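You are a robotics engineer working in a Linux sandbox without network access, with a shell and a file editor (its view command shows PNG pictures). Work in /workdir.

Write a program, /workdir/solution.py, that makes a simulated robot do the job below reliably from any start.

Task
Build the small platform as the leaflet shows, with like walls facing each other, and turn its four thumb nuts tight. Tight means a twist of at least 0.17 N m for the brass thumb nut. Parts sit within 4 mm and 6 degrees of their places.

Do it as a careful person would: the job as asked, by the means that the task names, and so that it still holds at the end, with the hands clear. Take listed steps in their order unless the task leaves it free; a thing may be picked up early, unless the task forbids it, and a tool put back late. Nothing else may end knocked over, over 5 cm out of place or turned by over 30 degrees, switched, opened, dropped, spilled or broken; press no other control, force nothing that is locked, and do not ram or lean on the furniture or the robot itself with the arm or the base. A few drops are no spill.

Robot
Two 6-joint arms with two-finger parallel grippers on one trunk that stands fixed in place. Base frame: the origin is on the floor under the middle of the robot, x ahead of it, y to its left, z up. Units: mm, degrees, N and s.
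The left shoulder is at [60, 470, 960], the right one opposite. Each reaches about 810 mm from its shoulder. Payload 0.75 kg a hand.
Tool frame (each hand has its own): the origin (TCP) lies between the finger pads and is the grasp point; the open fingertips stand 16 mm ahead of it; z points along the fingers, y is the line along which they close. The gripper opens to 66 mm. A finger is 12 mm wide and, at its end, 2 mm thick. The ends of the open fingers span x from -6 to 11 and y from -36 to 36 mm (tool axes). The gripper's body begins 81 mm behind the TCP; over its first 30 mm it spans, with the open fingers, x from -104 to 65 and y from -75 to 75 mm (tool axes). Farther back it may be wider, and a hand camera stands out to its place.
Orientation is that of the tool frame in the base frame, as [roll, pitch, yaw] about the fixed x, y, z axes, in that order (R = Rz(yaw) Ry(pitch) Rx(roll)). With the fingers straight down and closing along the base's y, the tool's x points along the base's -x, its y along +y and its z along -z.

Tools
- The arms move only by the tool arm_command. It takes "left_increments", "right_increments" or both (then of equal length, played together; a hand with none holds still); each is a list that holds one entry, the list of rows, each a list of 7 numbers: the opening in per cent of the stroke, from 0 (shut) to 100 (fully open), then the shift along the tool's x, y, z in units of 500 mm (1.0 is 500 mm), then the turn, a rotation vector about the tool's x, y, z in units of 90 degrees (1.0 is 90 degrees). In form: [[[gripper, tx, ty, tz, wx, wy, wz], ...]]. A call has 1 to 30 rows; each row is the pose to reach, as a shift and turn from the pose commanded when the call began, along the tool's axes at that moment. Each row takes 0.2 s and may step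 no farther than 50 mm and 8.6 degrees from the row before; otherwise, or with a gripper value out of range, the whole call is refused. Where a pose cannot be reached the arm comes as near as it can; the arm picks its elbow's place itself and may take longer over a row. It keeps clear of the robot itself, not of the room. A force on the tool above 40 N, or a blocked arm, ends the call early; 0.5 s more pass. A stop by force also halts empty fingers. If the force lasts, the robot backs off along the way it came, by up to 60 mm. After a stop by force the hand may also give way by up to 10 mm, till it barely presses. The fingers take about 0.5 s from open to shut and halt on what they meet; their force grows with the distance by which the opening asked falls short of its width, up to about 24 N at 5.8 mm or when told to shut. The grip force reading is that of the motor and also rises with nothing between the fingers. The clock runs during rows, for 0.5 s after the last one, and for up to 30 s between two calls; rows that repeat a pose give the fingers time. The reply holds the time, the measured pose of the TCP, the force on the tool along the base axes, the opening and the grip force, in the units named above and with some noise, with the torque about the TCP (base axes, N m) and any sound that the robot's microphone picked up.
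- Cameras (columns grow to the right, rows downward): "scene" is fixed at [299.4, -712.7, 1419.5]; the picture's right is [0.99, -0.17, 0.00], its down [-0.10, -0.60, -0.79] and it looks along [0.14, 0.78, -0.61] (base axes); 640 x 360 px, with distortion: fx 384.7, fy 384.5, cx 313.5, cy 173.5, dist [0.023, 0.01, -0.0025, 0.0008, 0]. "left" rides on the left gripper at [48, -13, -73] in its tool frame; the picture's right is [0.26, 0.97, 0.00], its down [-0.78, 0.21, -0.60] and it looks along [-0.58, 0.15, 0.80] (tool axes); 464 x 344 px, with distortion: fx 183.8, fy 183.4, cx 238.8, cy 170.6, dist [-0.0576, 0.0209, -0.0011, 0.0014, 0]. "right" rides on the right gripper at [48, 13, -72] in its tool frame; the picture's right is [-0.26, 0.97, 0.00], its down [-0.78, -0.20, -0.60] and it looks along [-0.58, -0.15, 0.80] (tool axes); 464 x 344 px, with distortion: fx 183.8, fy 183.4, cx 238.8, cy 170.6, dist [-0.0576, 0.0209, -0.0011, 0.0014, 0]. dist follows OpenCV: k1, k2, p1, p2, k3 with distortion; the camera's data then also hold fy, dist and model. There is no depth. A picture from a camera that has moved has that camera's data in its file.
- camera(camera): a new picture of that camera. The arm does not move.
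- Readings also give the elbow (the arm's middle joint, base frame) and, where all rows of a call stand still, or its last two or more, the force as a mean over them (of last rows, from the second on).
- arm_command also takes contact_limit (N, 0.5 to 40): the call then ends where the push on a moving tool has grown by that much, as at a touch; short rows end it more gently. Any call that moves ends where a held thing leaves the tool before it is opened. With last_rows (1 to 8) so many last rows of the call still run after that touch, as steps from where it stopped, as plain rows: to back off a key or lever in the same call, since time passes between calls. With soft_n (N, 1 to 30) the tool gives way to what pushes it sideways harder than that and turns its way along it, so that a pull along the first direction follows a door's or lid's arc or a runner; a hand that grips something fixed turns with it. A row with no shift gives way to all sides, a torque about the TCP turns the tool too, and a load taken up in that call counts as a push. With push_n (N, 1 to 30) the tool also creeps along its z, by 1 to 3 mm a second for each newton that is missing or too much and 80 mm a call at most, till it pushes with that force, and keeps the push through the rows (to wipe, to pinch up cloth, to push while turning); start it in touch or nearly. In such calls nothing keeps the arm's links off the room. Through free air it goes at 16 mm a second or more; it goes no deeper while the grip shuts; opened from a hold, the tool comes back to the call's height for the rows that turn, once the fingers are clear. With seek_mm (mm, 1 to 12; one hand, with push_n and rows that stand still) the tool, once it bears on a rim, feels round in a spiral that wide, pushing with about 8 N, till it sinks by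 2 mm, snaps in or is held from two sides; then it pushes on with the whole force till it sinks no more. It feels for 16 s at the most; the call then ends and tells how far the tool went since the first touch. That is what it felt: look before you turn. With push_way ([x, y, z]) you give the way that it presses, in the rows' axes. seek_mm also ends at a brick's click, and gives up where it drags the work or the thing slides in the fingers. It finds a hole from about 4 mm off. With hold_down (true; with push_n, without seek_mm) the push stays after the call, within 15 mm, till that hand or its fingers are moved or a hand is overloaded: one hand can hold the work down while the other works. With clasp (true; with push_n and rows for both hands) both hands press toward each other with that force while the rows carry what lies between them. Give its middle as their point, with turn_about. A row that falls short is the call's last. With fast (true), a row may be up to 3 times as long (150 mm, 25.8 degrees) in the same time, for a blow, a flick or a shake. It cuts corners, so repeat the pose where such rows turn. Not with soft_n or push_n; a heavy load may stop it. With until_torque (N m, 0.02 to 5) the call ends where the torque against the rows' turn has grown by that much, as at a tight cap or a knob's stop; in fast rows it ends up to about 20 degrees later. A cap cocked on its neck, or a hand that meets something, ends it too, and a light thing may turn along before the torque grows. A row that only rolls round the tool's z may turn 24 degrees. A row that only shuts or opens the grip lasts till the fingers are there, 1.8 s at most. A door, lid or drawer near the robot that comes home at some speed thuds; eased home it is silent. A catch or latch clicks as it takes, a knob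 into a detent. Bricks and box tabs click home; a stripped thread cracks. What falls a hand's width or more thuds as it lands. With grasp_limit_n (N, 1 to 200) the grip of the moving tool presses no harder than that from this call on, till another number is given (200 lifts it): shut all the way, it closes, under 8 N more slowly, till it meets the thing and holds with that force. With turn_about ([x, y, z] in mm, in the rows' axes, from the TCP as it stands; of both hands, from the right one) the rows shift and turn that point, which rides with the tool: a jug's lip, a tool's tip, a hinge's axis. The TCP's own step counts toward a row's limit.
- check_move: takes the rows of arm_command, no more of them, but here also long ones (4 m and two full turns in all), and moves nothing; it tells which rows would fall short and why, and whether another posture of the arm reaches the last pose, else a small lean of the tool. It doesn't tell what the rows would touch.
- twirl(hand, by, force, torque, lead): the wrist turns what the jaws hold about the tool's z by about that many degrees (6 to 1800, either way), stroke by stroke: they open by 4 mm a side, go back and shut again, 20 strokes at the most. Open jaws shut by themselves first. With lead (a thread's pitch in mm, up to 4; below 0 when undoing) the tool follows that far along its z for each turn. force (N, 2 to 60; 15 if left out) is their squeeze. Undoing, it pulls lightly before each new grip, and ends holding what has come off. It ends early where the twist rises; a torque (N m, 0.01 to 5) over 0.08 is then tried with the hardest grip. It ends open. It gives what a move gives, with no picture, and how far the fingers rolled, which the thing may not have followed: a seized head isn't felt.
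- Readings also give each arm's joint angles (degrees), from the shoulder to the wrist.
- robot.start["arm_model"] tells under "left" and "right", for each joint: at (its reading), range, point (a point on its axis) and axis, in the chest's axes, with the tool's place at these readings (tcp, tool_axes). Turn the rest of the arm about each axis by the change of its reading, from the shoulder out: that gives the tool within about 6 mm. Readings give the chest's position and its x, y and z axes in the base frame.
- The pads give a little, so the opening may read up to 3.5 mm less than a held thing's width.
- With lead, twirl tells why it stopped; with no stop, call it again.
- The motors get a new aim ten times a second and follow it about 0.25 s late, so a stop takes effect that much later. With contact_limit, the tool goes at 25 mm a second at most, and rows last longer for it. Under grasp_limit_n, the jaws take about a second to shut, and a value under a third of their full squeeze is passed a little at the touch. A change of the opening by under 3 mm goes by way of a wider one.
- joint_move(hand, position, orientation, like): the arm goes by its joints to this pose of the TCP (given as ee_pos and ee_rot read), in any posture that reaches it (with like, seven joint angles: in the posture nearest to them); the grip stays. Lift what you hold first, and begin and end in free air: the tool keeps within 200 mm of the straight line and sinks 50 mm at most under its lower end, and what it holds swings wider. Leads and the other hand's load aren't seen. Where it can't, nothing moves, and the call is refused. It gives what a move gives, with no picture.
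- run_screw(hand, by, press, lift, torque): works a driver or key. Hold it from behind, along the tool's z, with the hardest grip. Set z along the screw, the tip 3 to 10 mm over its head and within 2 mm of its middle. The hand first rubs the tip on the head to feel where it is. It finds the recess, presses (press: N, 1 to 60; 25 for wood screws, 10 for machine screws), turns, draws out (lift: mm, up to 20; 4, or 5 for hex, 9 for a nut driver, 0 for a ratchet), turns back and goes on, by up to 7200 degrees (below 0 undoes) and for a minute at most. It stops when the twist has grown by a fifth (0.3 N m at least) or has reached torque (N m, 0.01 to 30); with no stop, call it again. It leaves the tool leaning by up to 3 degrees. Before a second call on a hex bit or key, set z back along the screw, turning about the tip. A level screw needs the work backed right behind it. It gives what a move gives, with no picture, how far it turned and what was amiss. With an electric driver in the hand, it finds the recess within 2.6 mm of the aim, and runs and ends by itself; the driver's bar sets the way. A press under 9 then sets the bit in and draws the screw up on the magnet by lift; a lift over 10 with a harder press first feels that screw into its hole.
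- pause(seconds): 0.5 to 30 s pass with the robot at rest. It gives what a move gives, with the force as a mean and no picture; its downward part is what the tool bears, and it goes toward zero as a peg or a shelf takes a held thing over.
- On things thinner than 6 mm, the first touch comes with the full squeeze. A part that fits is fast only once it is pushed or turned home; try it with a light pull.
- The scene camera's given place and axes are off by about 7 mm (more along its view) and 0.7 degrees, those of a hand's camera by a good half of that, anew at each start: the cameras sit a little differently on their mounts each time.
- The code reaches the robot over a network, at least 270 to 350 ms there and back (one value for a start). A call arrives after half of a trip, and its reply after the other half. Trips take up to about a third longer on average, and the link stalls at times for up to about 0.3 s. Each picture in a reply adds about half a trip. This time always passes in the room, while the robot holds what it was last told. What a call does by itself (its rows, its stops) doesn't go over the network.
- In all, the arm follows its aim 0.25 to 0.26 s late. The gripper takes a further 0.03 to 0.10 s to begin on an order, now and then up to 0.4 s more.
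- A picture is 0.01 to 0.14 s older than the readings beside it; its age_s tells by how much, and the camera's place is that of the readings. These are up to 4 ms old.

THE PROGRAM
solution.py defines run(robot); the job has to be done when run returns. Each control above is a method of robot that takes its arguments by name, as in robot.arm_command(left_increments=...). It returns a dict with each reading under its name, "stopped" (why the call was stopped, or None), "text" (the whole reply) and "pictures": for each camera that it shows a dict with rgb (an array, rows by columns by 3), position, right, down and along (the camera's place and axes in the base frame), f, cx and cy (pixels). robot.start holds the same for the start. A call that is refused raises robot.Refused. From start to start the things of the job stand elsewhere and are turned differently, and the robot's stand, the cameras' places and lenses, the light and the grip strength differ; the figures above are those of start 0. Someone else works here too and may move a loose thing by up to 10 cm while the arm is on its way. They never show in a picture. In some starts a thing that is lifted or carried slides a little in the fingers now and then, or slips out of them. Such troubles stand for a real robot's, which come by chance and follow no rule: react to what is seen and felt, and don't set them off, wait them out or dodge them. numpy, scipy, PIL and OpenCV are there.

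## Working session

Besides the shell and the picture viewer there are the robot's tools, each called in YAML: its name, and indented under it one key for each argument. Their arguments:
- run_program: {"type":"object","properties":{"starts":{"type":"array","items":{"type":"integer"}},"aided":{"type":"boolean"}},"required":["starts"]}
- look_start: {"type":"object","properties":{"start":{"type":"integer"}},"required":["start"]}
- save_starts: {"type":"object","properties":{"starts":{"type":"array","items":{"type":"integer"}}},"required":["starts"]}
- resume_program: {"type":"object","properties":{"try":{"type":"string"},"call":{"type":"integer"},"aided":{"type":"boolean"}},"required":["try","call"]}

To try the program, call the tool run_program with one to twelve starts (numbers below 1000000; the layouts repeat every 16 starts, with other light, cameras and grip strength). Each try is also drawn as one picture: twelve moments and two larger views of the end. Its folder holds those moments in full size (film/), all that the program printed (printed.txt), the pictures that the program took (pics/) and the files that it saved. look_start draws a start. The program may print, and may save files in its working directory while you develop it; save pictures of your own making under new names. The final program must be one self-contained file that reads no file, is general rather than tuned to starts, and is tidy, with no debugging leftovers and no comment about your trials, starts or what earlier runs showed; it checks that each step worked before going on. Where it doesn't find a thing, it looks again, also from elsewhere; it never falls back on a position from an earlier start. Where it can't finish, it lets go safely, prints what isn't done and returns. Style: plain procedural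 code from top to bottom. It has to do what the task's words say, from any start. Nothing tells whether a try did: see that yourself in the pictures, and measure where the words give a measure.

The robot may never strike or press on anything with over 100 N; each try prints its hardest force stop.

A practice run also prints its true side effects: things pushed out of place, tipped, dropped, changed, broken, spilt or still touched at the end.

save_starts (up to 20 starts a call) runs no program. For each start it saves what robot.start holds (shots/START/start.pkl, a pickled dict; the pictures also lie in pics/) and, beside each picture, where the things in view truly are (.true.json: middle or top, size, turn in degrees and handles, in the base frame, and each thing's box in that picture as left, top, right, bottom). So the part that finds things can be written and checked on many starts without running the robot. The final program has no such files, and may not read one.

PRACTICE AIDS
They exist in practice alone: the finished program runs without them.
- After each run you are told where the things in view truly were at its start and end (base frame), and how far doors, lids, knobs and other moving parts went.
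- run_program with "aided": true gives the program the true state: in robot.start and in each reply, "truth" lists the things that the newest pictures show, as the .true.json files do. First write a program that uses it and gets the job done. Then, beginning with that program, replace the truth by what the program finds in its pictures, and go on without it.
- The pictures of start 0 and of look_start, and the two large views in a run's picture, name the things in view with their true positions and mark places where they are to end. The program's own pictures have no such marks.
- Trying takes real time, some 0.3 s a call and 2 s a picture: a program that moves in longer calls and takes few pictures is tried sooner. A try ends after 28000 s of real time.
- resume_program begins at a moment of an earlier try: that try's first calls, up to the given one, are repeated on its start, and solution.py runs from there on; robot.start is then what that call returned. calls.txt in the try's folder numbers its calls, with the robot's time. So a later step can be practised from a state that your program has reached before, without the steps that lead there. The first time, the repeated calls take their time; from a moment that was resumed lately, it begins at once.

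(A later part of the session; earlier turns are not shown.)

```bash
cd /workdir && cat src/p4_finding.py src/p5_room.py
```

```text
# ---------------------------------------------------------------- finding things

CELL = 4.0
GRID = np.stack(np.meshgrid(np.arange(150, 900, CELL), np.arange(-660, 660, CELL), TABLE, indexing="ij"), -1)[:, :, 0]


def seen_from_above(shots, cue, heights):
    """A map over the table of how much what stands at these heights shows a cue: a colour, or edges that run
    in a direction."""
    total, weight = 0, 0.02 if isinstance(cue, str) else 2 * len(heights)
    for shot in shots:
        for height in heights:
            seen = np.float32(apply(inverse(shot["T"]), GRID + Z * height))
            pixels = to_pixels(shot, seen)
            nearness = sample(shot["free"], pixels) * 400 ** 2 / np.sum(seen ** 2, 2)
            if isinstance(cue, str):
                total += nearness * sample(shot["colours"][cue], pixels)
            else:
                along = to_pixels(shot, seen + np.float32(cue @ shot["T"][:3, :3])) - pixels
                total += nearness * 10 * edge_clarity(shot, pixels, along)
            weight += nearness
    return total / weight


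def likely_places(plan, half_x, half_y, yaws, count):
    """Scores and poses at which a rectangle stands out best from its surroundings in a map."""
    rim = np.interp(min(half_x, half_y), [12, 16], [10, 24])
    span = int((np.hypot(half_x, half_y) + rim) / CELL)
    cells = lattice((span, span, 0), 1).reshape(2 * span + 1, -1, 3) * CELL
    scores = []
    for yaw in yaws:
        outside = np.max(abs(cells @ turn(Z, yaw))[..., :2] - [half_x, half_y], 2)
        inner, outer = outside < 0, (outside > 2) & (outside < rim)
        scores.append(cv2.filter2D(plan, -1, inner / inner.sum() - outer / outer.sum()))
    best, places = np.max(scores, 0), []
    for _ in range(count):
        cell = np.unravel_index(np.argmax(best), best.shape)
        places.append((best[cell], flat(*GRID[cell][:2], yaws[np.argmax([score[cell] for score in scores])])))
        best[np.linalg.norm(GRID - GRID[cell], axis=2) < min(half_x, half_y) + 12] = -2
    return places


def likely_stripes(shots, half_x, half_y, height, count):
    """Scores and poses at which a rectangle at this height is fullest of edges along its length."""
    places = []
    for yaw in np.arange(0, 180, 15) * DEG:
        places += likely_places(seen_from_above(shots, turn(Z, yaw) @ X, [height]), half_x, half_y, [yaw], count)
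    return sorted(places, key=lambda place: -place[0])[:count]


def hints(shots, kind):
    """Where things of a kind may stand or lie, likeliest first: poses to try, and how far off in mm and degrees
    these may be."""
    lying = pose(turn(Y, 90 * DEG), [-SIZE[kind][2] / 2, 0, SIZE[kind][0]])
    if kind == "plate":
        for _, T in likely_places(seen_from_above(shots, "red", [20]), 80, 80, np.arange(0, 90, 3) * DEG, 1):
            yield [T @ flat(0, 0, yaw * DEG, z) for yaw in (0, 90) for z in (SIZE["rest"][2], 0)], 12, 3
    elif kind == "rack":
        for _, T in likely_stripes(shots, 60, 63, 103, 4):
            yield [T], 48, 12
    elif kind == "post":
        for _, T in likely_places(seen_from_above(shots, Z, [15, 40, 65, 90]), 16, 16, [0], 20):
            yield [T], 14, 45
        for _, T in likely_stripes(shots, 50, 16, 25, 40):
            yield [T @ lying], 14, 12
    else:
        for _, T in likely_places(seen_from_above(shots, "brass", [12]), 11, 11, [0], 12):
            yield [T] + [T @ flat(0, 0, yaw * DEG, 0) @ lying for yaw in range(0, 180, 30)], 6, 15


def refine(shots, thing, spread, widths, others):
    """Fits a thing's pose, free by spread along and about the room's axes; returns its edges' share of support."""
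    start, loose = thing["T"], np.flatnonzero(spread)

    def place(x):
        thing["T"] = twisted(start, np.eye(6)[:, loose] @ x, Z * thing["size"][2] / 2)

    return share(fit([(shot, thing) for shot in shots], place, np.array(spread)[loose], widths, others))


def best_shots(shots, thing, others, count):
    """The pictures that show the most of a thing, and the largest."""
    worth = [len(seen_edges(shot, thing, others)[0]) / np.linalg.norm(shot["T"][:3, 3] - middle_of(thing))
             for shot in shots]
    return [shots[k] for k in np.argsort(worth)[::-1][:count] if worth[k] > 0]


def pin_down(shots, thing, reach, yaw_range, others):
    """Seeks a resting thing near its present pose; returns its edges' share of support."""
    others = [other for other in others if other is not thing]
    shots = best_shots(shots, thing, others, 5)
    if not shots:
        return 0.0
    yaw_step = 2.5 / np.linalg.norm((apply(thing["T"], box_corners(thing)) - middle_of(thing))[:, :2], axis=1).max()
    shifts = lattice((reach, reach, 0), 1.5 if reach < 50 else 3)
    search(shots, thing, lattice((0, 0, yaw_range), yaw_step), shifts, others)
    return refine(shots, thing, [3, 3, 0, 0, 0, yaw_step * (yaw_range > 0)], (1.5, 1.0, 0.7), others)


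# ---------------------------------------------------------------- calibration

def calibrate_mount(arm, shots):
    """Finds the camera's place on the hand from where it sees the fingers."""
    shifts = []
    for shot in shots:
        tool = shot["fingers"]["T"]
        search([shot], shot["fingers"], [Z * 0], lattice((16, 16, 16), 2) @ tool[:3, :3].T, [])
        shifts.append((inverse(tool) @ shot["fingers"]["T"])[:3, 3])
    mount = shifted(arm["mount"], -np.median(shifts, 0))

    def place(twist):
        arm["mount"] = twisted(mount, twist, inverse(mount)[:3, 3])
        for each in shots:
            place_shot(each)

    tally = fit([(shot, shot["fingers"]) for shot in shots], place, np.repeat([5, DEG], 3), (4, 3, 2, 1.2, 0.8), [])
    for shot in shots:
        mask_fingers(shot)
    return share(tally)


def all_unknowns(arms, shots, things):
    """The place function and the spread for a fit of the arms' errors together with things on the table."""
    arm_spread = np.r_[np.array([1.5, 0.5, 0.5, 4, 4, 4, 0.5, 0.5]) * DEG, 6, 6, 3, 1, 1, 1, np.full(3, 0.5 * DEG)]
    before, poses = [dict(arm) for arm in arms], [thing["T"] for thing in things]

    def place(x):
        of_arms, of_things = np.split(x, [len(arm_spread) * len(arms)])
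        for arm, old, v in zip(arms, before, of_arms.reshape(len(arms), -1)):
            arm.update(offsets=old["offsets"] + v[:6], tilt=from_rotvec(np.r_[v[6:8], 0]) @ old["tilt"],
                       shoulder=old["shoulder"] + v[8:11], mount=twisted(old["mount"], v[11:]))
        for thing, T, v in zip(things, poses, of_things.reshape(-1, 3)):
            thing["T"] = twisted(T, np.r_[v[:2], 0, 0, 0, v[2]])
        for shot in shots:
            place_shot(shot)

    return place, np.r_[np.tile(arm_spread, len(arms)), np.tile([30, 30, 10 * DEG], len(things))]


def base_sightings(shots):
    """The pictures that show a grey square of the base's size, each with the square's pose."""
    sightings = []
    for shot in shots:
        plan = seen_from_above([shot], "grey", [BASE_TOP - 3])
        (score, T), = likely_places(plan, 91, 91, np.arange(0, 90, 6) * DEG, 1)
        if score > 1.2:
            sightings.append((shot, T))
    return sightings


def middlemost(poses):
    return min(poses, key=lambda T: sum(np.linalg.norm(T[:3, 3] - other[:3, 3]) for other in poses))


def calibrate_roughly(arms, shots, base):
    """Sets the arms' errors so that all pictures show the grey square in one place."""
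    sightings = base_sightings(shots)
    corners = CORNERS * 60 + Z * (BASE_TOP - 3)
    marks = []
    for shot, T in sightings:
        yaw = yaw_of(base["T"]) + wrap(yaw_of(T) - yaw_of(base["T"]), 90 * DEG)
        marks.append((shot, project(shot, apply(flat(*T[:2, 3], yaw), corners))))
    place, spread = all_unknowns(arms, shots, [base])

    def misses(u):
        place(u * spread)
        return np.concatenate([u] + [(project(shot, apply(base["T"], corners)) - at).ravel() / 4 for shot, at in marks])

    place(spread * least_squares(misses, np.zeros(len(spread)), loss="soft_l1", max_nfev=15).x)


def calibrate_finely(arms, shots, things, others, widths):
    pairs = [(shot, thing) for shot in shots for thing in things if len(seen_edges(shot, thing, others)[0]) > 25]
    fingers = [(shot, shot["fingers"]) for shot in shots]
    return fit(pairs + fingers, *all_unknowns(arms, shots, things), widths, others)[:len(pairs)]


# ---------------------------------------------------------------- keeping clear

def of_kind(world, kind):
    return [thing for thing in world["things"] if thing["kind"] == kind]


def loose(world, kind):
    return [thing for thing in of_kind(world, kind) if thing["seat"] is None]


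def all_but(world, *things):
    return [other for other in world["things"] if not any(other is thing for thing in things)]


def put_base(world, T):
    """Notes a new pose of the base, and with it of everything that is seated on it."""
    world["base"]["T"] = T
    for thing in world["things"]:
        if thing["seat"] is not None:
            thing["T"] = T @ thing["seat"]


FINGER_BALLS = np.array([[x, y, 16 - 59 * t, 3 * t] for t in np.linspace(0, 1, 11)
                         for x in np.linspace(-2 - 19 * t, 8 + 11 * t, 3 + int(3 * t))
                         for y in np.linspace(8 * t, 2.4 + 23 * t, 2 + int(2 * t))]
                        + [[x, 20, z, 15] for x in (-14, 14) for z in (-55, -72)])
BODY_BALLS = np.array([[x, y, -84, 15] for x in (-9, 9) for y in np.linspace(-58, 58, 8)]
                      + [[x, y, -79, 14] for x in (32, 52) for y in (-13, 13)]
                      + [[x, y, -116, 22] for x in (-50, -72, -90) for y in (-10, 10)]
                      + [[-8, 0, -112, 32]] + [[0, 0, z, 40] for z in (-145, -172, -200)])


def surface_points(thing, spacing=10):
    half = np.array(thing["size"]) * [1, 1, 0.5]
    axes = [np.linspace(-side, side, 2 + int(2 * side / spacing)) for side in half]
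    return np.stack(np.meshgrid(*axes), -1).reshape(-1, 3) + Z * half[2]


def room_around(world, balls, things):
    """How far these balls stay from the things and from the leaflet, which leans back from its foot."""
    points, radii = balls[:, :3], balls[:, 3]
    height = points[:, 2] - TABLE
    ahead = np.interp(points[:, 1], GRID[0, :, 1], world["far edge"]) - points[:, 0]
    least = np.min(np.maximum(0.9 * ahead + 0.4 * height, height - 270) - radii)
    for thing in things:
        beyond = abs((points - middle_of(thing)) @ thing["T"][:3, :3]) - np.array(thing["size"]) * [1, 1, 0.5]
        least = min(least, np.min(np.linalg.norm(np.maximum(beyond, 0), axis=1) - radii))
    return least


def hand_room(world, arm, T, gap, things):
    """How far hand and forearm stay from the things; below zero where they would meet the table."""
    finger = FINGER_BALLS + [0, gap / 2, 0, 0]
    balls = np.vstack([finger, finger * [1, -1, 1, 1], BODY_BALLS])
    balls[:, :3] = apply(T, balls[:, :3])
    q = backward(arm["shoulder"], T)
    forearm = balls[-1, :3] - np.arange(40, 300, 40)[:, None] * (turn(Z, q[0]) @ turn(Y, q[1] + q[2]))[:, 2]
    balls = np.vstack([balls, np.c_[forearm, np.full(len(forearm), 36)]])
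    return room_around(world, balls, things) if np.min(balls[:, 2] - 1.3 * balls[:, 3]) > TABLE else -1.0


def raised(arm, T, by):
    """A pose that much higher, drawn in towards the shoulder as far as the arm's reach demands."""
    wrist = T[:3, 3] + Z * by - T[:3, 2] * HAND - arm["shoulder"]
    excess = np.hypot(*wrist[:2]) - np.sqrt(WRIST_REACH ** 2 - wrist[2] ** 2)
    return shifted(T, Z * by - unit(wrist * [1, 1, 0]) * max(excess, 0))


def way_up(arm, T, height):
    """Joint path from a pose up to where the fingers, or what they hold, hang this high over the table."""
    lowest = T[2, 3] - FINGERTIP
    if arm["held"]:
        lowest = min(lowest, apply(T @ arm["grip"], box_corners(arm["held"]))[:, 2].min())
    rise = max(TABLE + height - lowest, 0)
    return [joints_for(arm, raised(arm, T, by) if by else T) for by in np.linspace(0, rise, 2 + int(rise / 25))]


def path_room(world, arm, path):
    things, rooms = all_but(world, arm["held"]), []
    for q in path:
        T = tool_at(arm, q)
        rooms.append(hand_room(world, arm, T, max(arm["opening"], arm["gap"]), things))
        if arm["held"]:
            points = apply(T @ arm["grip"], surface_points(arm["held"]))
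            rooms.append(room_around(world, np.c_[points, np.zeros(len(points))], things))
    return min(rooms)


def park(world, arm):
    rest = around_shoulder(arm, 0, 230, 1050)
    if np.linalg.norm(tool_at(arm)[:3, 3] - rest[:3, 3]) > 60:
        cross(world, arm, rest)


def cross(world, arm, goal):
    """Goes up, over everything and down to the goal."""
    for height in (160, 200, 240, 300):
        up, down = way_up(arm, tool_at(arm), height), way_up(arm, goal, height)[::-1]
        over = arc(arm, up[-1], down[0])
        if path_room(world, arm, over) > 15:
            break
    follow(arm, up[1:] + over + down[1:])


def travel(world, arm, goal):
    """Sends the other arm out of the way, and this one to the goal."""
    for other in world["arms"]:
        if other is not arm:
            park(world, other)
    cross(world, arm, goal)


# ---------------------------------------------------------------- taking stock

GOOD_FIT, FAIR_FIT = 0.62, 0.52
# Bearing, radius, tilt and roll of the poses from which an arm looks over its half of the table.
OVERVIEW = [(-10, 240, 0, -15), (25, 260, 0, -15), (58, 340, 0, -15), (58, 490, 18, -15), (25, 480, 18, -15),
            (-8, 460, 18, -15)]
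SECOND_OVERVIEW = [(0, 560, 25, 135), (25, 570, 25, 135), (50, 560, 25, 135), (62, 430, 5, 60), (30, 400, 0, 60),
                   (0, 380, 0, -70), (30, 540, 20, -100)]
# Tool height, tilt, roll and swing to the side of the poses from which an arm looks at one place.
CLOSE_VIEWS = [(1000, 5, -110, 0), (940, 0, -45, 0), (960, 25, 0, 40), (960, 25, 0, -40), (940, 0, 45, 0),
               (1000, 5, 110, 0)]
COUNT = {"plate": 1, "rack": 1, "post": 4, "nut": 4}


def view_of(arm, point, z, tilt, roll, aside):
    """A tool pose from which the hand's camera sees a point clear of the fingers; None if there is none."""
    sight = arm["mount"][:3, :3] @ [0, -0.33, 1]
    for more in range(0, 60, 5):
        R = pointing(heading_to(arm, point) + aside * DEG, (tilt + more) * DEG, roll * DEG)
        eye, way = R @ arm["mount"][:3, 3], R @ sight
        T = pose(R, point - eye + way * (z + eye[2] - point[2]) / way[2])
        if way[2] < -0.3 and reachable(arm, shifted(T, Z * 30)):
            return T
    return None


def look_from(world, arm, poses):
    shots = []
    if not arm["held"]:
        arm["opening"] = STROKE
    for T in poses:
        if T is not None and hand_room(world, arm, T, STROKE, all_but(world, arm["held"])) > 15:
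            travel(world, arm, T)
            shots.append(take_shot(arm))
    return shots


def look_over(world, arm, views):
    return look_from(world, arm, [around_shoulder(arm, bearing * DEG, radius, 1060, tilt * DEG, roll * DEG * arm["side"])
                                  for bearing, radius, tilt, roll in views])


def look_at(world, arm, point, views):
    return look_from(world, arm, [view_of(arm, point, *view) for view in views])


def overlaps(thing, others):
    return any(hidden(middle_of(a) + 0.01, middle_of(a)[None], [b])[0]
               for other in others for a, b in ((thing, other), (other, thing)))


def confirm(world, shots, thing, reach):
    """Seeks a resting thing close to where it is thought to be; returns its edges' share of support."""
    round_thing = thing["kind"] == "nut" and lean_of(thing["T"]) < 1
    return pin_down(shots, thing, reach, 0 if round_thing else reach * DEG, world["things"])


def find(world, shots, kind):
    """Adds those missing things of a kind that the pictures show."""
    for poses, reach, yaw_range in hints(shots, kind):
        things = [new_thing(kind, T) for T in poses]
        if overlaps(things[0], world["things"]):
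            continue
        supports = [pin_down(shots, thing, reach, yaw_range * DEG, world["things"]) for thing in things]
        best = things[np.argmax(supports) if max(supports) > supports[0] + 0.06 else 0]
        log("hint", kind, P(best["T"]), np.round(supports, 2))
        if max(supports) > FAIR_FIT and confirm(world, shots, best, 12) > GOOD_FIT and not overlaps(best, world["things"]):
            world["things"].append(best)
        if kind not in missing(world):
            break


def find_table_edges(world, shots):
    """Notes, for each y, where the free table begins and where the leaflet or the wall ends it."""
    plan = seen_from_above(shots, "dull", [0])
    for thing in world["things"]:
        plan[np.all(abs(apply(inverse(thing["T"]), GRID))[..., :2] < np.add(thing["size"][:2], 10), 2)] = -1
    run, ys = np.cumsum(plan, 0), GRID[0, :, 1]
    slope, middle = theilslopes(GRID[np.argmax(run[:70], 0), 0, 0][50:-50], ys[50:-50])[:2]
    world["near edge"] = middle + slope * ys
    run = np.cumsum(plan - 0.5, 0)
    world["far edge"] = minimum_filter1d(median_filter(GRID[np.argmin(run, 0), 0, 0], 21), 9)


def brightness(shots, panel, others):
    points = apply(panel["T"], [[x, y, 85] for x in (-40, 0, 40) for y in (-2.5, 2.5)])
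    values = []
    for shot in shots:
        pixels = project(shot, points)
        shown = sample(shot["free"], pixels) & ~hidden(shot["T"][:3, 3], points, others)
        values += list(sample(shot["rgb"], pixels[shown]).mean(1))
    return np.median(values) if values else 0.0


def stock_rack(world, shots, rack):
    """Adds the panels that stand in the rack; the two lighter ones are the white ones."""
    panels = [new_thing("panel", rack["T"] @ slot) for slot in RACK_SLOTS]
    world["things"] += panels
    panels.sort(key=lambda panel: brightness(shots, panel, world["things"]))
    log("panels", [brightness(shots, panel, world["things"]) for panel in panels])
    for panel, colour in zip(panels, ("black", "black", "white", "white")):
        panel["colour"] = colour


def missing(world):
    return [kind for kind in COUNT if len(of_kind(world, kind)) < COUNT[kind]]


def take_stock(world, shots, rounds):
    """Finds the missing things in the pictures, and takes more from other places as long as any are missing."""
    for arm, views in [(None, None)] + [(arm, views) for views in rounds for arm in world["arms"]]:
        if views and missing(world):
            shots += look_over(world, arm, views)
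        for kind in missing(world):
            find(world, shots, kind)
            if kind == "rack" and of_kind(world, "rack"):
                stock_rack(world, shots, of_kind(world, "rack")[0])


def survey(world):
    """Calibrates both arms on the base, and finds all parts."""
    arms, shots = world["arms"], []
    for arm in arms:
        own = look_over(world, arm, OVERVIEW)
        open_to(arm, 25)
        own.append(take_shot(arm))
        if calibrate_mount(arm, own) < GOOD_FIT:
            raise Trouble(f"the {arm['name']} camera does not show the fingers")
        shots += own
    sightings = base_sightings(shots)
    base = world["base"] = new_thing("base", middlemost([T for _, T in sightings]))
    for arm in arms[::-1]:
        shots += look_at(world, arm, base["T"][:3, 3] + Z * 25, CLOSE_VIEWS)
    for _ in range(2):
        calibrate_roughly(arms, shots, base)
    log("calibrated", share(calibrate_finely(arms, shots, [base], [base], (4, 3, 2, 1.2, 0.8))))
    world["things"] = [base] + [new_thing("rod", None, seat=pose(np.eye(3), c * ROD_AT)) for c in CORNERS]
    put_base(world, base["T"])
    take_stock(world, shots, [SECOND_OVERVIEW])
    marks = [thing for thing in world["things"] if thing["kind"] in ("base", "plate", "post", "nut")]
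    log("calibrated", share(calibrate_finely(arms, shots, marks, world["things"], (1.2, 0.8, 0.6))))
    put_base(world, base["T"])
    world["things"] += [new_thing("rest", shifted(plate["T"], -Z * 16)) for plate in of_kind(world, "plate")]
    find_table_edges(world, shots)
```

```bash
cd /workdir && cat src/p6_handling.py src/p7_seating.py
```

```text
# ---------------------------------------------------------------- ways to grip

# The height at which a part is gripped, the point of the pads that takes it there, its width, and the opening
# with which the fingers go round it. They close along the part's y.
GRIPS = {"post": (76, (3, 0, 6), 25, 48), "panel": (73, (3, 0, 6), 5, 22), "plate": (3, (3, 0, 8), 28, 44),
         "nut": (8, (3, 0, 12), 24, 44)}
# How far a part sinks from where it first meets the assembly to its seat.
ENTRY = {"post": ROD_TOP - POCKET_FLOOR, "panel": POST_TOP - BASE_TOP, "plate": ROD_TOP - POST_TOP,
         "nut": ROD_TOP - THREAD_TOP}
TURNS_ALIKE = {"post": 4, "panel": 2, "plate": 2, "nut": 12}
SEATS = {"post": [pose(np.eye(3), corner * ROD_AT + Z * POCKET_FLOOR) for corner in CORNERS],
         "panel": [flat(0, 0, k * 90 * DEG, BASE_TOP) @ flat(0, ROD_AT, 0, 0) for k in (0, 2, 1, 3)],
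         "plate": [flat(0, 0, k * 90 * DEG, POST_TOP) for k in (1, 0)],
         "nut": [pose(np.eye(3), corner * ROD_AT + Z * THREAD_TOP) for corner in CORNERS]}
IMPOSSIBLE = 100.0


def new_grasp(kind, tilt, offset=0, twist=0):
    """The tool's pose on a part: tilted about the closing line, off the part's middle, or askew on it."""
    height, pad = GRIPS[kind][:2]
    R = pointing(twist * DEG, tilt * DEG)
    higher = 10 if kind == "post" and tilt > 40 else 0
    return {"T": pose(R, Z * (height + higher) - X * offset - R @ pad),
            "cost": (tilt / 25) ** 2 + (tilt < 0) + (offset / 30) ** 2 + abs(twist),
            "seats": not twist and abs(tilt) <= 40}


# A panel is taken off its middle, so that the camera sees its end.
GRASPS = {"post": [new_grasp("post", tilt) for tilt in range(-50, 71, 10)]
          + [new_grasp("post", tilt, 0, twist) for tilt in (50, 60, 70) for twist in (-14, -7, 7, 14)],
          "panel": [new_grasp("panel", *way) for way in ((0, 28), (10, 16), (20, 26), (30, 35), (40, 42))],
          "plate": [new_grasp("plate", tilt) for tilt in range(0, 41, 10)],
          "nut": [new_grasp("nut", tilt) for tilt in (-45, -25, 0, 12, 24, 36, 45, 55, 65)]}


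def alike(kind, T):
    """All poses in which a part fills the same room as in T."""
    over = pose(turn(Y, np.pi), Z * SIZE[kind][2])
    return [T @ flip @ flat(0, 0, 2 * np.pi * k / TURNS_ALIKE[kind], 0)
            for flip in (np.eye(4), over) for k in range(TURNS_ALIKE[kind])]


def ways(world, arm, part, T, numbers, lift):
    """For each of these grasps by which the arm can lift the part from T: a cost, and the pose alike to use."""
    kind, others, best = part["kind"], all_but(world, part, *of_kind(world, "rest")), {}
    poses = alike(kind, T)
    for number in numbers:
        grasp, options = GRASPS[kind][number], []
        for same in poses:
            tool = same @ grasp["T"]
            if tool[2, 2] > -0.3 or abs(tool[2, 1]) > 0.4:
                continue
            span = max(stretch(arm, tool), stretch(arm, shifted(tool, Z * lift)))
            if span < WRIST_REACH and reachable(arm, tool) and reachable(arm, raised(arm, tool, 170)):
                q = joints_for(arm, tool) / DEG
                options.append((grasp["cost"] + (q[5] / 140) ** 4 + (q[3] / 60) ** 2 + 2 * ramp(span, 560, 600), same))
        for cost, same in sorted(options, key=lambda option: option[0]):
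            if cost < best.get(number, [np.inf])[0]:
                room = min(hand_room(world, arm, raised(arm, same @ grasp["T"], up), GRIPS[kind][3], others)
                           for up in (2, 30, 60, 100))
                cost += 3 * ramp(room, 12, 2)
                if room > 1 and cost < best.get(number, [np.inf])[0]:
                    best[number] = cost, same
    return best


def ways_to_pick(world, arm, part):
    return ways(world, arm, part, part["T"], range(len(GRASPS[part["kind"]])), 35)


def ways_to_seat(world, arm, part, seat):
    numbers = [number for number, grasp in enumerate(GRASPS[part["kind"]]) if grasp["seats"]]
    return ways(world, arm, part, world["base"]["T"] @ seat, numbers, ENTRY[part["kind"]] + 8)


# ---------------------------------------------------------------- picking and putting down

def miss(arm, T):
    """How far the tool, or the foot of what it holds, is from where T would have it."""
    point = arm["grip"][:3, 3] if arm["held"] else Z * 8
    return apply(tool_at(arm), point) - apply(T, point)


def nudge_to(arm, T, within):
    """Repeats short moves till the hand is close to T."""
    for _ in range(5):
        if np.linalg.norm(miss(arm, T) * [1, 1, 0.7]) < within:
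            break
        lower(arm, T)
        log("  nudge", miss(arm, T))
    if np.linalg.norm(miss(arm, T)) > 6:
        raise Trouble(f"something is in the {arm['name']} hand's way")


def has_hold(arm):
    return bool(arm["held"]) and arm["gap"] > 0.8 * GRIPS[arm["held"]["kind"]][2] - 2.5


def pinch_point(arm):
    """The point of the held part's middle plane at which the pads hold it."""
    return apply(inverse(arm["grip"]), GRIPS[arm["held"]["kind"]][1]) * [1, 0, 1]


def fit_grip(world, arm, shot, grip):
    """Fits the held part's pose near this grip, once squared to the pads; returns the support and the grip found."""
    part, point, tool = arm["held"], pinch_point(arm), tool_at(arm)
    grip = twisted(grip, np.r_[-apply(grip, point) * Y, np.cross(grip[:3, 1], Y) * np.sign(grip[1, 1])], point)

    def place(twist):
        part["T"] = tool @ twisted(grip, twist, point)

    spread = np.array([2, 0.4, 2, 0.7 * DEG, 3 * DEG, 0.7 * DEG])
    support = share(fit([(shot, part)], place, spread, (3, 2, 1.2, 0.8), all_but(world, part)))
    return support, inverse(tool) @ part["T"]


def check_grip(world, arm, shot):
    """Measures how the part sits in the fingers, seeking wider and wider if it has slid or turned there."""
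    part, tool = arm["held"], tool_at(arm)
    if not has_hold(arm):
        raise Trouble(f"the {part['kind']} is not in the fingers")
    support, grip = fit_grip(world, arm, shot, arm["grip"])
    trace = [round(support, 2)]
    for enough, reach, angle, step in ((0.8, 16, 10, 0.8), (0.5, 30, 40, 1.4)):
        if support < enough:
            part["T"] = tool @ grip
            turns, shifts = lattice((0, angle, 0), step) * DEG, lattice((reach / 2, 0, reach), step)
            search([shot], part, turns @ tool[:3, :3].T, shifts @ tool[:3, :3].T, all_but(world, part), pinch_point(arm))
            other = fit_grip(world, arm, shot, inverse(tool) @ part["T"])
            trace.append(round(other[0], 2))
            if other[0] > support + 0.06:
                support, grip = other
    log("  grip", *trace, P(inverse(arm["grip"]) @ grip), "gap", arm["gap"], true_place(dict(part, T=tool @ grip)))
    arm["grip"], part["T"] = grip, tool @ grip
    snap(shot, [part], world["things"])
    if support < 0.4:
        raise Trouble(f"the {part['kind']} is not in the fingers as it should be")


def pick(world, arm, part, T, number):
    """Grips a part, which stands as in T, and lifts it a little."""
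    kind, grasp = part["kind"], GRASPS[part["kind"]][number]["T"]
    part["T"], arm["opening"] = T, GRIPS[kind][3]
    travel(world, arm, raised(arm, T @ grasp, 70))
    relax(arm)
    shot = take_shot(arm)
    support = confirm(world, [shot], part, 9)
    log("pick", kind, arm["name"], round(lean_of(grasp) / DEG), P(T), round(support, 2), P(inverse(T) @ part["T"]), true_place(part))
    snap(shot, [part], world["things"])
    if support < FAIR_FIT:
        part["T"] = T
        raise Trouble(f"the {kind} is not where it was")
    part["home"] = part["T"]
    goal = part["T"] @ grasp
    move(arm, raised(arm, goal, 45))
    lower(arm, shifted(goal, Z * 2))
    nudge_to(arm, goal, 1.5)
    open_to(arm, 0)
    arm["held"], arm["grip"] = part, inverse(tool_at(arm)) @ part["T"]
    log("  shut", arm["gap"], miss(arm, goal))
    move(arm, raised(arm, goal, 35), 6)
    check_grip(world, arm, take_shot(arm))


def holding(arm, T, height=0.0):
    """The tool pose that holds the part as in T, or that much higher."""
    return shifted(T @ inverse(arm["grip"]), Z * height)


def height_over(arm, T):
    """How far the highest corner of the held part's foot is above where it would be in T."""
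    foot = CORNERS * arm["held"]["size"]
    return np.max((apply(arm["held"]["T"], foot) - apply(T, foot))[:, 2])


def ease_to(arm, T, height, radius, turns):
    circle_to(arm, holding(arm, T, height), arm["grip"][:3, 3], radius, turns)


def push_home(world, arm, T):
    """Lowers the part until it rests as in T, easing it on where it catches."""
    catches = 0
    while catches < 4:
        height = height_over(arm, T)
        goal = max(height - 30, 6) if height > 12 else -3
        lower(arm, holding(arm, T, goal))
        log("  down", round(goal), miss(arm, holding(arm, T)), arm["force"])
        if height_over(arm, T) > goal + 5:
            catches += 1
            check_grip(world, arm, take_shot(arm))
            ease_to(arm, T, height_over(arm, T) - 6, 2.5, 3)
            log("  ease", miss(arm, holding(arm, T)), arm["force"])
        if goal < 0:
            check_grip(world, arm, take_shot(arm))
            if height_over(arm, T) < 2.5 + catches:
                return
            catches += 0.5
    raise Trouble(f"the {arm['held']['kind']} does not go all the way down")


def let_go(arm):
    kind, arm["held"] = arm["held"]["kind"], None
    open_to(arm, GRIPS[kind][3] - 4)
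    move(arm, raised(arm, tool_at(arm), 70), 10)


def put_down(world, arm, T):
    part = arm["held"]
    travel(world, arm, raised(arm, holding(arm, T), 35))
    check_grip(world, arm, take_shot(arm))
    nudge_to(arm, holding(arm, T, 27), 2)
    push_home(world, arm, T)
    let_go(arm)
    part["T"] = shifted(T, (part["T"] - T)[:3, 3] * [1, 1, 0])
    shot = take_shot(arm)
    support = confirm(world, [shot], part, 10)
    log("put", P(T), "stands", round(support, 2), P(inverse(T) @ part["T"]))
    snap(shot, [part], world["things"])
    if support < FAIR_FIT:
        raise Trouble(f"the {part['kind']} does not stand where it was put")

# ---------------------------------------------------------------- watching the assembly

def solid(world):
    return all_but(world, *of_kind(world, "rod"))


def seated(world, *kinds):
    return [thing for thing in world["things"] if thing["seat"] is not None and thing["kind"] in kinds]


def assembly(world):
    """The base with all that is seated on it, as one thing."""
    edges = [moved_edges(part["edges"], part["seat"]) for part in seated(world, *SEATS)]
    return new_thing("base", world["base"]["T"], edges=np.vstack([EDGES["base"]] + edges))


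def nearest_free_arm(world, point):
    return min(world["arms"], key=lambda arm: np.linalg.norm(point - arm["shoulder"]) + 1000 * bool(arm["held"]))


def locate_base(world, arm):
    """Measures where the assembly stands, seeking wider if it is not where it was; returns the pictures."""
    shots = []
    for views, reach, yaw_range in ((CLOSE_VIEWS[1:4], 9, 5), ([], 36, 20), (CLOSE_VIEWS[::5], 130, 45)):
        shots += look_at(world, arm, world["base"]["T"][:3, 3] + Z * 60, views)
        whole = assembly(world)
        pin_down(shots, whole, reach, yaw_range * DEG, solid(world))
        before = world["base"]["T"]
        put_base(world, whole["T"])
        support = refine(shots, whole, [2, 2, 0, 0, 0, DEG], (1.5, 1.0, 0.7), solid(world))
        log("locate", arm["name"], len(shots), round(support, 2), P(whole["T"]), "moved", P(inverse(before) @ whole["T"]), true_place(whole))
        if support > 0.55:
            put_base(world, whole["T"])
            return shots
        for shot in shots: snap(shot, [whole], solid(world))
        put_base(world, before)
    raise Trouble("the base is not to be seen")


def sight_base(world, shot):
    """Corrects the base's pose from a close picture, as far as that shows it."""
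    whole = assembly(world)
    count = len(seen_edges(shot, whole, solid(world))[0])
    support = refine([shot], whole, [1, 1, 0, 0, 0, 0.4 * DEG], (2, 1.2, 0.8), solid(world))
    log("  base", count, round(support, 2), P(inverse(world["base"]["T"]) @ whole["T"]))
    snap(shot, [whole], solid(world))
    if count > 60 and support < 0.35:
        raise Trouble("the base is not where it was")
    if count > 60 and support > 0.5:
        put_base(world, whole["T"])


def inspect(world, arm, parts):
    """Looks whether these parts sit in their seats; one that does not counts as loose again."""
    shots = locate_base(world, arm)
    for part in parts:
        seat, others = part["T"], [other for other in solid(world) if other is not part]
        search(shots, part, [Z * 0], lattice((0, 0, 11), 1) + Z * 10, others)
        support = refine(shots, part, [1, 1, 1, 0, 0, 0], (1.5, 1.0, 0.7), others)
        off = (part["T"] - seat)[:3, 3]
        log("inspect", part["kind"], round(support, 2), off, true_place(part))
        if support < 0.45 or np.linalg.norm(off) > 3:
            for shot in shots: snap(shot, [part], others)
            part["seat"] = None
            raise Trouble(f"a {part['kind']} does not sit in its place")
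        part["T"] = seat


# ---------------------------------------------------------------- seating a part

def hover(world, arm, seat):
    """Holds the part over its seat, and measures grip and base there; returns the part's pose where it will first
    meet the assembly."""
    entry = ENTRY[arm["held"]["kind"]]
    for _ in range(3):
        mouth = shifted(world["base"]["T"] @ seat, Z * entry)
        goal = holding(arm, mouth)
        travel(world, arm, raised(arm, goal, 28))
        relax(arm)
        shot = take_shot(arm)
        check_grip(world, arm, shot)
        sight_base(world, shot)
        if np.linalg.norm(apply(holding(arm, mouth) - goal, -Z * 100)) < 8:
            break
    return shifted(world["base"]["T"] @ seat, Z * entry)


def enter(world, arm, mouth, radius=2.2, turns=8):
    """Lowers the part onto rod or slots, circling; tells whether it has sunk in."""
    if not reachable(arm, holding(arm, mouth, 4)):
        raise Trouble(f"the {arm['held']['kind']} cannot be brought over its place")
    move(arm, raised(arm, holding(arm, mouth), 24), 6)
    lower(arm, holding(arm, mouth, 5))
    nudge_to(arm, holding(arm, mouth, 4), 1.3)
    log("  over", miss(arm, holding(arm, mouth)), arm["force"])
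    ease_to(arm, mouth, -4.5, radius, turns)
    log("  touch", miss(arm, holding(arm, mouth)), arm["force"])
    check_grip(world, arm, take_shot(arm))
    log("  first", round(height_over(arm, mouth), 1))
    if height_over(arm, mouth) > -1:
        return False
    lower(arm, holding(arm, mouth, max(-10, 1 - ENTRY[arm["held"]["kind"]])))
    check_grip(world, arm, take_shot(arm))
    log("  second", round(height_over(arm, mouth), 1), arm["force"])
    return height_over(arm, mouth) < -3.5


def seat_part(world, arm, seat):
    """Seats the part in the hand. If it does not go, it is tried a little aside, and the other hand looks where the
    base is."""
    part = arm["held"]
    for tries_left in (2, 1, 0):
        try:
            probes = [Z * 0] * 2 + [turn(Z, (120 * k + 40 * tries_left) * DEG) @ X * 1.8 for k in range(3)]
            if not any(enter(world, arm, shifted(hover(world, arm, seat), probe)) for probe in probes):
                raise Trouble(f"the {part['kind']} does not go in")
            push_home(world, arm, world["base"]["T"] @ seat)
            break
        except Trouble as trouble:
            log("TROUBLE in seat", trouble)
            if not (tries_left and has_hold(arm)):
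                raise
            locate_base(world, nearest_free_arm(world, part["T"][:3, 3]))
    part["seat"] = seat
    let_go(arm)
    put_base(world, world["base"]["T"])
    inspect(world, arm, [part])
```

```bash
cd /workdir && cat src/p8_plan.py src/p9_job.py
```

```text
# ---------------------------------------------------------------- which part goes where, by which arm

TRACK_MARGIN = 22.0


def free_seats(world, kind, seats=None):
    taken = [part["seat"][:2, 3] for part in seated(world, kind)]
    return [seat for seat in seats or SEATS[kind] if all(np.linalg.norm(seat[:2, 3] - place) > 5 for place in taken)]


def distance_in_plan(points, thing):
    """How far points are from a thing, seen from above."""
    away = (points - middle_of(thing)) * [1, 1, 0] @ thing["T"][:3, :3]
    return np.linalg.norm(np.maximum(abs(away) - np.array(thing["size"]) * [1, 1, 0.5], 0), axis=-1)


def in_the_way(part, track):
    return any(distance_in_plan(apply(part["T"], box_corners(part)), ghost).min() < TRACK_MARGIN for ghost in track)


def match(world, parts, seats, track=()):
    """Pairs parts with seats, easiest first. Each pair names the arms that serve its seat and, if one of them
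    can also pick the part up, how."""
    if not (parts and seats):
        return []
    ends = [[ways_to_seat(world, arm, parts[0], seat) for arm in world["arms"]] for seat in seats]
    table = []
    for part in parts:
        picks = [{} if in_the_way(part, track) else ways_to_pick(world, arm, part) for arm in world["arms"]]
        table.append([])
        for seat_ends in ends:
            users = [arm for arm, end in zip(world["arms"], seat_ends) if end]
            remoteness = min([np.linalg.norm(middle_of(part) - arm["shoulder"]) for arm in users] + [2000])
            options = [{"cost": IMPOSSIBLE + (remoteness / 200) ** 2, "arm": None}]
            for arm, start, end in zip(world["arms"], picks, seat_ends):
                options += [{"cost": start[n][0] + 2 * end[n][0], "arm": arm, "from": start[n][1], "grasp": n,
                             "seat": inverse(world["base"]["T"]) @ end[n][1]} for n in start if n in end]
            table[-1].append(dict(min(options, key=lambda option: option["cost"]), part=part, users=users))
    rows, columns = linear_sum_assignment([[pair["cost"] for pair in row] for row in table])
    return sorted((table[row][column] for row, column in zip(rows, columns)), key=lambda pair: pair["cost"])


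def plan_shift(world, part, users, track):
    """A way to set a part down upright where one of the users has it within easy reach; None if there is none."""
    spots = GRID[::5, 35:-35:5].reshape(-1, 3)
    room = np.min([distance_in_plan(spots, thing) for thing in all_but(world, part) + list(track)]
                  + [spots[:, 0] - np.interp(spots[:, 1], GRID[0, :, 1], world["near edge"]),
                     np.interp(spots[:, 1], GRID[0, :, 1], world["far edge"]) - spots[:, 0]], 0)
    moved = np.linalg.norm((spots - middle_of(part))[:, :2], axis=1)
    reach = np.min([np.linalg.norm((spots - arm["shoulder"])[:, :2], axis=1) for arm in users], 0)
    costs = np.maximum(abs(reach - 430) - 110, 0) / 8 + 4 * ramp(room, 85, 40) + moved / 200
    options = []
    for arm in world["arms"]:
        picks = ways_to_pick(world, arm, part)
        span = np.linalg.norm((spots - arm["shoulder"])[:, :2], axis=1)
        limit = max([WRIST_REACH - 10 + HAND * abs(GRASPS[part["kind"]][n]["T"][0, 2]) for n in picks] + [0])
        usable = np.flatnonzero((room > 40) & (span < limit) & ((moved > 40) | (lean_of(part["T"]) > 1)))
        for k in usable[np.argsort((costs + 5 * ramp(span, 560, 760))[usable])[:12]]:
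            spot = flat(*spots[k, :2], heading_to(arm, spots[k]))
            options += [(costs[k] + picks[n][0] + cost, arm, picks[n][1], n, T)
                        for n, (cost, T) in ways(world, arm, part, spot, picks, 25).items()]
    return min(options, key=lambda option: option[0])[1:] if options else None


def shift_one(world, pairs, track=()):
    """Brings the part of one of these pairs nearer to an arm that serves its seat; tells whether it did."""
    for pair in pairs:
        part = pair["part"]
        plan = part.get("shifts", 0) < 4 and plan_shift(world, part, pair["users"] or world["arms"], track)
        if plan:
            arm, start, number, end = plan
            part["shifts"] = part.get("shifts", 0) + 1
            pick(world, arm, part, start, number)
            put_down(world, arm, end)
            return True
    return False


def hindrances(world, track):
    """Pairs whose part lies in the base's track, or could not be seated from where it is once the platform stands
    at the track's end."""
    here = world["base"]["T"]
    put_base(world, track[-1]["T"])
    pairs = match(world, loose(world, "post"), free_seats(world, "post"), track[1:])
    world["things"].append(new_thing("platform", track[-1]["T"]))
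    pairs += match(world, loose(world, "nut"), free_seats(world, "nut"), track[1:])
    world["things"].pop()
    put_base(world, here)
    return [pair for pair in pairs if not pair["arm"]]


# ---------------------------------------------------------------- drawing the base within reach
# Places on the table are complex numbers here.

TRAIL = 76.0  # the base's friction resists turning as if it all acted this far from the middle


def in_plan(points):
    return points[..., 0] + 1j * points[..., 1]


def wrist_places(world, kind, seats):
    """Arm, cost and place of the wrist, relative to the base, for each way to bring a part over one of these seats.
    Panels and plate must be seated with the grasp by which they are picked up."""
    grasps = [(arm, number) for arm in world["arms"] for number in range(len(GRASPS[kind]))]
    if kind in ("panel", "plate"):
        picks = {arm["name"]: [ways_to_pick(world, arm, part) for part in loose(world, kind)] for arm in world["arms"]}
        grasps = [(arm, n) for arm, n in grasps if all(n in numbers for numbers in picks[arm["name"]])] or grasps
    return [[(arm, GRASPS[kind][n]["cost"], apply(same @ GRASPS[kind][n]["T"], -Z * HAND) + Z * (ENTRY[kind] + 8))
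             for same in alike(kind, seat)[:TURNS_ALIKE[kind]] for arm, n in grasps if GRASPS[kind][n]["seats"]]
            for seat in seats]


def demands(world):
    """The wrist places for each thing that is still to be done on the base."""
    wanted = [places for kind in ("post", "panel") for places in wrist_places(world, kind, free_seats(world, kind))]
    if loose(world, "plate"):
        wanted += 2 * [sum(wrist_places(world, "plate", [SEATS["plate"][pair] for pair in white_pairs(world)]), [])]
    rods = free_seats(world, "nut") + [nut["seat"] for nut in seated(world, "nut") if not nut.get("twist")]
    return wanted + [[(arm, 0, seat[:3, 3] + Z * (FINGERTIP + HAND)) for arm in world["arms"]] for seat in rods]


def awkwardness(wanted, centres, yaws):
    """How much the hands would have to tilt and stretch with the base at each of these places."""
    total, turns = 0, np.exp(1j * yaws)
    for places in wanted:
        costs = []
        for arm, cost, wrist in places:
            away = centres + in_plan(wrist) * turns - in_plan(arm["shoulder"])
            span = np.hypot(abs(away), TABLE + wrist[2] - arm["shoulder"][2])
            costs.append(cost + np.interp(span, [560, 588, WRIST_REACH, 1400], [0, 1, 12, 112]))
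        total = total + np.min(costs, 0)
    return total


def white_pairs(world):
    """Which of the two pairs of facing sides may take the white walls."""
    for panel in seated(world, "panel"):
        return [int((abs(panel["seat"][0, 3]) > 30) == (panel["colour"] == "white"))]
    return [0, 1]


def trail(base, corner, legs):
    """Step by step, the rod's places and the base's places and turns while the rod is led along two legs."""
    yaw = np.full(legs.shape[1], yaw_of(base["T"]))
    rod = in_plan(base["T"][:3, 3]) + corner * np.exp(1j * yaw)
    rods, yaws = [rod], [yaw]
    for step in np.repeat(legs / 8, 8, axis=0):
        lever = corner * np.exp(1j * yaws[-1])
        yaws.append(yaws[-1] + (lever.conj() * step).imag / (abs(corner) ** 2 + TRAIL ** 2))
        rods.append(rods[-1] + step)
    return np.array(rods), np.array(rods) - corner * np.exp(1j * np.array(yaws)), np.array(yaws)


def pull_costs(world, wanted, movable, corner, legs):
    rods, centres, yaws = trail(world["base"], corner, legs)
    pushed = np.sum(np.maximum(-(np.diff(rods, axis=0).conj() * (rods - centres)[1:]).real, 0), 0) / abs(corner)
    doubt = 2 * DEG + 0.08 * np.sum(abs(np.diff(yaws, axis=0)), 0) + pushed * 0.1 * DEG
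    costs = np.mean([awkwardness(wanted, rods[-1] - corner * np.exp(1j * yaw), yaw)
                     for yaw in (yaws[-1] - doubt, yaws[-1] + doubt)], 0)
    span = np.min([abs(rods - in_plan(arm["shoulder"])).max(0) for arm in world["arms"]], 0)
    costs += abs(legs).sum(0) / 150 + pushed / 30 + 2 * ramp(span, 580, 680) + 1000 * (span > 700)
    for thing in world["things"]:
        if thing["seat"] is None and thing is not world["base"]:
            outline = np.unique(np.round(in_plan(apply(thing["T"], surface_points(thing, 25)))))
            local = (outline - centres[..., None]) * np.exp(-1j * yaws)[..., None]
            room = np.maximum(abs(local.real), abs(local.imag)).min(2) - SIZE["base"][0]
            if any(thing is other for other in movable):
                costs += 1.5 * (room.min(0) < TRACK_MARGIN)
            else:
                costs += 3 * ramp(room[1:].min(0), 35, 5) + 1000 * (room.min(0) < min(room[0, 0] - 1, 6))
    corners = centres[..., None] + in_plan(CORNERS * SIZE["base"]) * np.exp(1j * yaws)[..., None]
    overhang = (np.interp(corners.imag, GRID[0, :, 1], world["near edge"]) - corners.real).max((0, 2))
    behind = (corners.real - np.interp(corners.imag, GRID[0, :, 1], world["far edge"])).max(2)
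    return costs + np.maximum(overhang + 5, 0) ** 2 / 150 + 1000 * (behind.max(0) > max(behind[0, 0] + 3, -20))


def plan_pull(world):
    """The rod's way and the base's track for the best pull on a rod; no way if none is worth the trouble."""
    base, wanted, chance = world["base"], demands(world), np.random.default_rng(0)
    movable = [part for part in loose(world, "post") + loose(world, "nut")
               if part.get("shifts", 0) < 4 and any(ways_to_pick(world, arm, part) for arm in world["arms"])]
    least = awkwardness(wanted, in_plan(base["T"][:3, 3]), yaw_of(base["T"])) - (5 if seated(world, "post") else 2.5)
    log("awkward", round(least, 1))
    way, track = [], [new_thing("base", base["T"])]
    for corner in in_plan(CORNERS * ROD_AT) if least > 0 else []:
        legs = np.zeros((2, 40))
        for spread in (90, 40, 20, 10, 5):
            scatter = in_plan(chance.normal(size=(2, 1200, 2))) * chance.uniform(0, 1.5 * spread, 1200)
            legs = np.hstack([legs, np.repeat(legs, 30, axis=1) + scatter])
            costs = pull_costs(world, wanted, movable, corner, legs)
            legs = legs[:, np.argsort(costs)[:40]]
        if costs.min() < least:
            rods, centres, yaws = (values[:, 0] for values in trail(base, corner, legs[:, :1]))
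            least, way = costs.min(), [np.array([rod.real, rod.imag, TABLE + ROD_TOP - 5]) for rod in rods[::8]]
            track = [new_thing("base", flat(centre.real, centre.imag, yaw)) for centre, yaw in zip(centres, yaws)]
    if way: log("pull plan", round(least, 1), np.array(way)[:, :2].round().tolist(), P(track[-1]["T"]))
    return way, track


def pull(world, way, goal):
    """Takes a rod by its tip and draws the base along."""
    def span(arm, point):
        return np.linalg.norm(point - arm["shoulder"])

    arm = min(world["arms"], key=lambda each: max(span(each, point) for point in way))
    farthest = max(way, key=lambda point: span(arm, point))
    poses = [shifted(hand_on(arm, farthest, [3, 0, 12]), point - farthest) for point in way]
    rod = apply(inverse(world["base"]["T"]), way[0])
    arm["opening"] = 44
    travel(world, arm, raised(arm, poses[0], 45))
    sight_base(world, take_shot(arm))
    poses[0] = shifted(poses[0], apply(world["base"]["T"], rod) - way[0])
    move(arm, shifted(poses[0], Z * 3), 6)
    nudge_to(arm, poses[0], 1.5)
    open_to(arm, 0)
    log("pull", arm["name"], round(lean_of(poses[0]) / DEG), "gap", arm["gap"])
    for T in poses[1:]:
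        if arm["gap"] < 1:
            raise Trouble("the rod is not between the fingers")
        move(arm, T, 6)
        log("  leg", miss(arm, T), arm["gap"], arm["force"])
    put_base(world, shifted(goal, miss(arm, poses[-1]) * [1, 1, 0]))
    open_to(arm, 44)
    move(arm, raised(arm, tool_at(arm), 45), 10)
    locate_base(world, arm)


# ---------------------------------------------------------------- turning the nuts

TIGHT, WELL_TIGHT = 0.17, 0.23
ROLL_LIMIT = 158 * DEG


def roll_and_feel(arm, angle):
    """Rolls the hand clockwise, seen from above, and returns the torque against it."""
    roll_by(arm, angle)
    return -arm["torque"] @ forward(arm["shoulder"], arm["q"])[:3, 2]


def grip_nut(arm, nut, roll, ahead):
    """Rolls the open hand back and shuts it on the nut, that far ahead of the roll axis; returns the nut's height
    over the plate."""
    roll_by(arm, roll - arm["aim"][5])
    shot = take_shot(arm)
    search([shot], nut, [Z * 0], lattice((4, 4, 1), 1), [])
    support = refine([shot], nut, [1.5, 1.5, 1.5, 0, 0, 0], (2, 1.2, 0.8), [])
    height = nut["T"][2, 3] - TABLE - PLATE_TOP
    log("  nut", round(support, 2), nut["T"][:3, 3], true_place(nut), round(lean_of(tool_at(arm)) / DEG, 1))
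    if support < 0.5:
        snap(shot, [nut], [])
        raise Trouble("the nut is not where it was")
    tips = np.r_[nut["T"][:2, 3], TABLE + PLATE_TOP + np.clip(height + 2, 4.5, 8)]
    nudge_to(arm, hand_on(arm, tips, [ahead, 0, FINGERTIP], roll + arm["offsets"][5]), 1.6)
    open_to(arm, 0)
    if arm["gap"] < 20:
        raise Trouble("the nut is not between the fingers")
    return height


def run_down(arm, nut, drag):
    """Spins the nut down in long strokes, the last ones by steps, until it bears on the plate."""
    for _ in range(16):
        if grip_nut(arm, nut, -ROLL_LIMIT, 1) > 2.6:
            twist = roll_and_feel(arm, ROLL_LIMIT - arm["aim"][5]) - drag
            log("  spin", round(twist, 2), arm["gap"], arm["force"])
        else:
            twist = 0
            while twist < 0.11 and arm["aim"][5] < ROLL_LIMIT - 10 * DEG:
                twist = roll_and_feel(arm, 17 * DEG) - drag
                log("  step", round(twist, 2), arm["gap"], arm["force"])
        open_to(arm, 36)
        if twist >= 0.11:
            return
    raise Trouble("a nut does not run down")


def tighten(world, nut):
    """Runs a nut down and tightens it in short strokes, in which the fingers stay on it even when they slip."""
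    arm = nearest_free_arm(world, nut["T"][:3, 3])
    over = hand_on(arm, middle_of(nut), [1, 0, 12])
    arm["opening"] = 44
    travel(world, arm, raised(arm, over, 45))
    sight_base(world, take_shot(arm))
    drag = np.mean([roll_and_feel(arm, 6 * DEG) for _ in range(8)])
    log("tighten", arm["name"], "drag", drag)
    move(arm, hand_on(arm, middle_of(nut), [1, 0, 13], tool_roll(arm)), 6)
    run_down(arm, nut, drag)
    peaks = []
    while sum(peak > WELL_TIGHT for peak in peaks) < 2 and sum(peak > 0.14 for peak in peaks) < 7 and len(peaks) < 30:
        height = grip_nut(arm, nut, (-20 + 11 * len(peaks) % 30) * DEG, 3)
        twists = [roll_and_feel(arm, 5 * DEG) - drag for _ in range(7)]
        log("  twists", np.array(twists), arm["gap"], arm["force"])
        peaks.append(np.mean(sorted(twists)[-2:]))
        open_to(arm, 36)
    move(arm, raised(arm, tool_at(arm), 50), 10)
    nut["seat"] = shifted(nut["seat"], Z * (PLATE_TOP - nut["seat"][2, 3]))
    if height > 2.5 or sorted(peaks)[-2] < TIGHT + 0.01:
        raise Trouble("a nut does not come tight")
    nut["twist"] = sorted(peaks)[-2]
    inspect(world, arm, [nut])


def tool_roll(arm):
    return arm["q"][5] + arm["offsets"][5]


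# ---------------------------------------------------------------- the job

STEPS = [("post", None), ("panel", "white"), ("panel", "black"), ("plate", None), ("nut", None)]


def open_seats(world, kind, colour):
    """The seats that a step has yet to fill. The plate's windows line up along the white walls, so these go to the
    pair of sides that suits the plate."""
    if kind not in ("panel", "plate"):
        return free_seats(world, kind)
    places, T = wrist_places(world, "plate", SEATS["plate"]), world["base"]["T"]
    white = min(white_pairs(world), key=lambda each: awkwardness([places[each]], in_plan(T[:3, 3]), yaw_of(T)))
    pair = white if colour == "white" else 1 - white
    return free_seats(world, kind, [SEATS["plate"][white]] if kind == "plate" else SEATS["panel"][2 * pair:2 * pair + 2])


def advance(world):
    """Does the next piece of work; tells whether there was any left."""
    steps = [(kind, colour) for kind, colour in STEPS if open_seats(world, kind, colour)]
    slack = [nut for nut in seated(world, "nut") if not nut.get("twist")]
    if not (steps or slack):
        return False
    way, track = plan_pull(world)
    if shift_one(world, hindrances(world, track), track):
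        return True
    if way:
        pull(world, way, track[-1]["T"])
    elif steps:
        kind, colour = steps[0]
        parts = [part for part in loose(world, kind) if part.get("colour") == colour]
        pairs = match(world, parts, open_seats(world, kind, colour))
        log("plan", kind, [round(pair["cost"], 1) for pair in pairs])
        if not (pairs and pairs[0]["arm"]):
            raise Trouble(f"no {kind} is to be had for the next step")
        pick(world, pairs[0]["arm"], pairs[0]["part"], pairs[0]["from"], pairs[0]["grasp"])
        seat_part(world, pairs[0]["arm"], pairs[0]["seat"])
    else:
        tighten(world, slack[0])
    return True


def free_hands(world):
    """Sets back what a hand still holds, forgets what it has lost, and takes both hands clear."""
    for arm in world["arms"]:
        if has_hold(arm):
            put_down(world, arm, arm["held"]["home"])
        world["things"], arm["held"] = all_but(world, arm["held"]), None
        open_to(arm, max(arm["gap"], 40))
        park(world, arm)


def look_again(world):
    """Checks where everything is, and seeks what is no longer there."""
    shots = locate_base(world, nearest_free_arm(world, world["base"]["T"][:3, 3]))
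    for arm in world["arms"]:
        shots += look_over(world, arm, OVERVIEW)
    for part in [part for kind in SEATS for part in loose(world, kind)]:
        support = confirm(world, shots, part, 12)
        log("again", part["kind"], round(support, 2), P(part["T"]))
        if support < FAIR_FIT and part["kind"] != "panel":
            world["things"] = all_but(world, part)
    take_stock(world, shots, [SECOND_OVERVIEW])


def main(robot):
    world = {"arms": [new_arm(robot, name) for name in ("left", "right")], "things": [],
             "far edge": np.full(GRID.shape[1], GRID[-1, 0, 0])}
    for arm in world["arms"]:
        relax(arm)
    survey(world)
    work(robot, world)


def work(robot, world):
    troubled = False
    for _ in range(6):
        try:
            if troubled:
                free_hands(world)
                look_again(world)
            checkpoint(world, "go")
            while advance(world):
                checkpoint(world, "go")
            break
        except (Trouble, robot.Refused) as trouble:
            log("TROUBLE", trouble)
            print(f"{trouble}; looking again")
            troubled = True
    free_hands(world)
    print("twists", [round(nut.get("twist", 0), 2) for nut in seated(world, "nut")])
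```

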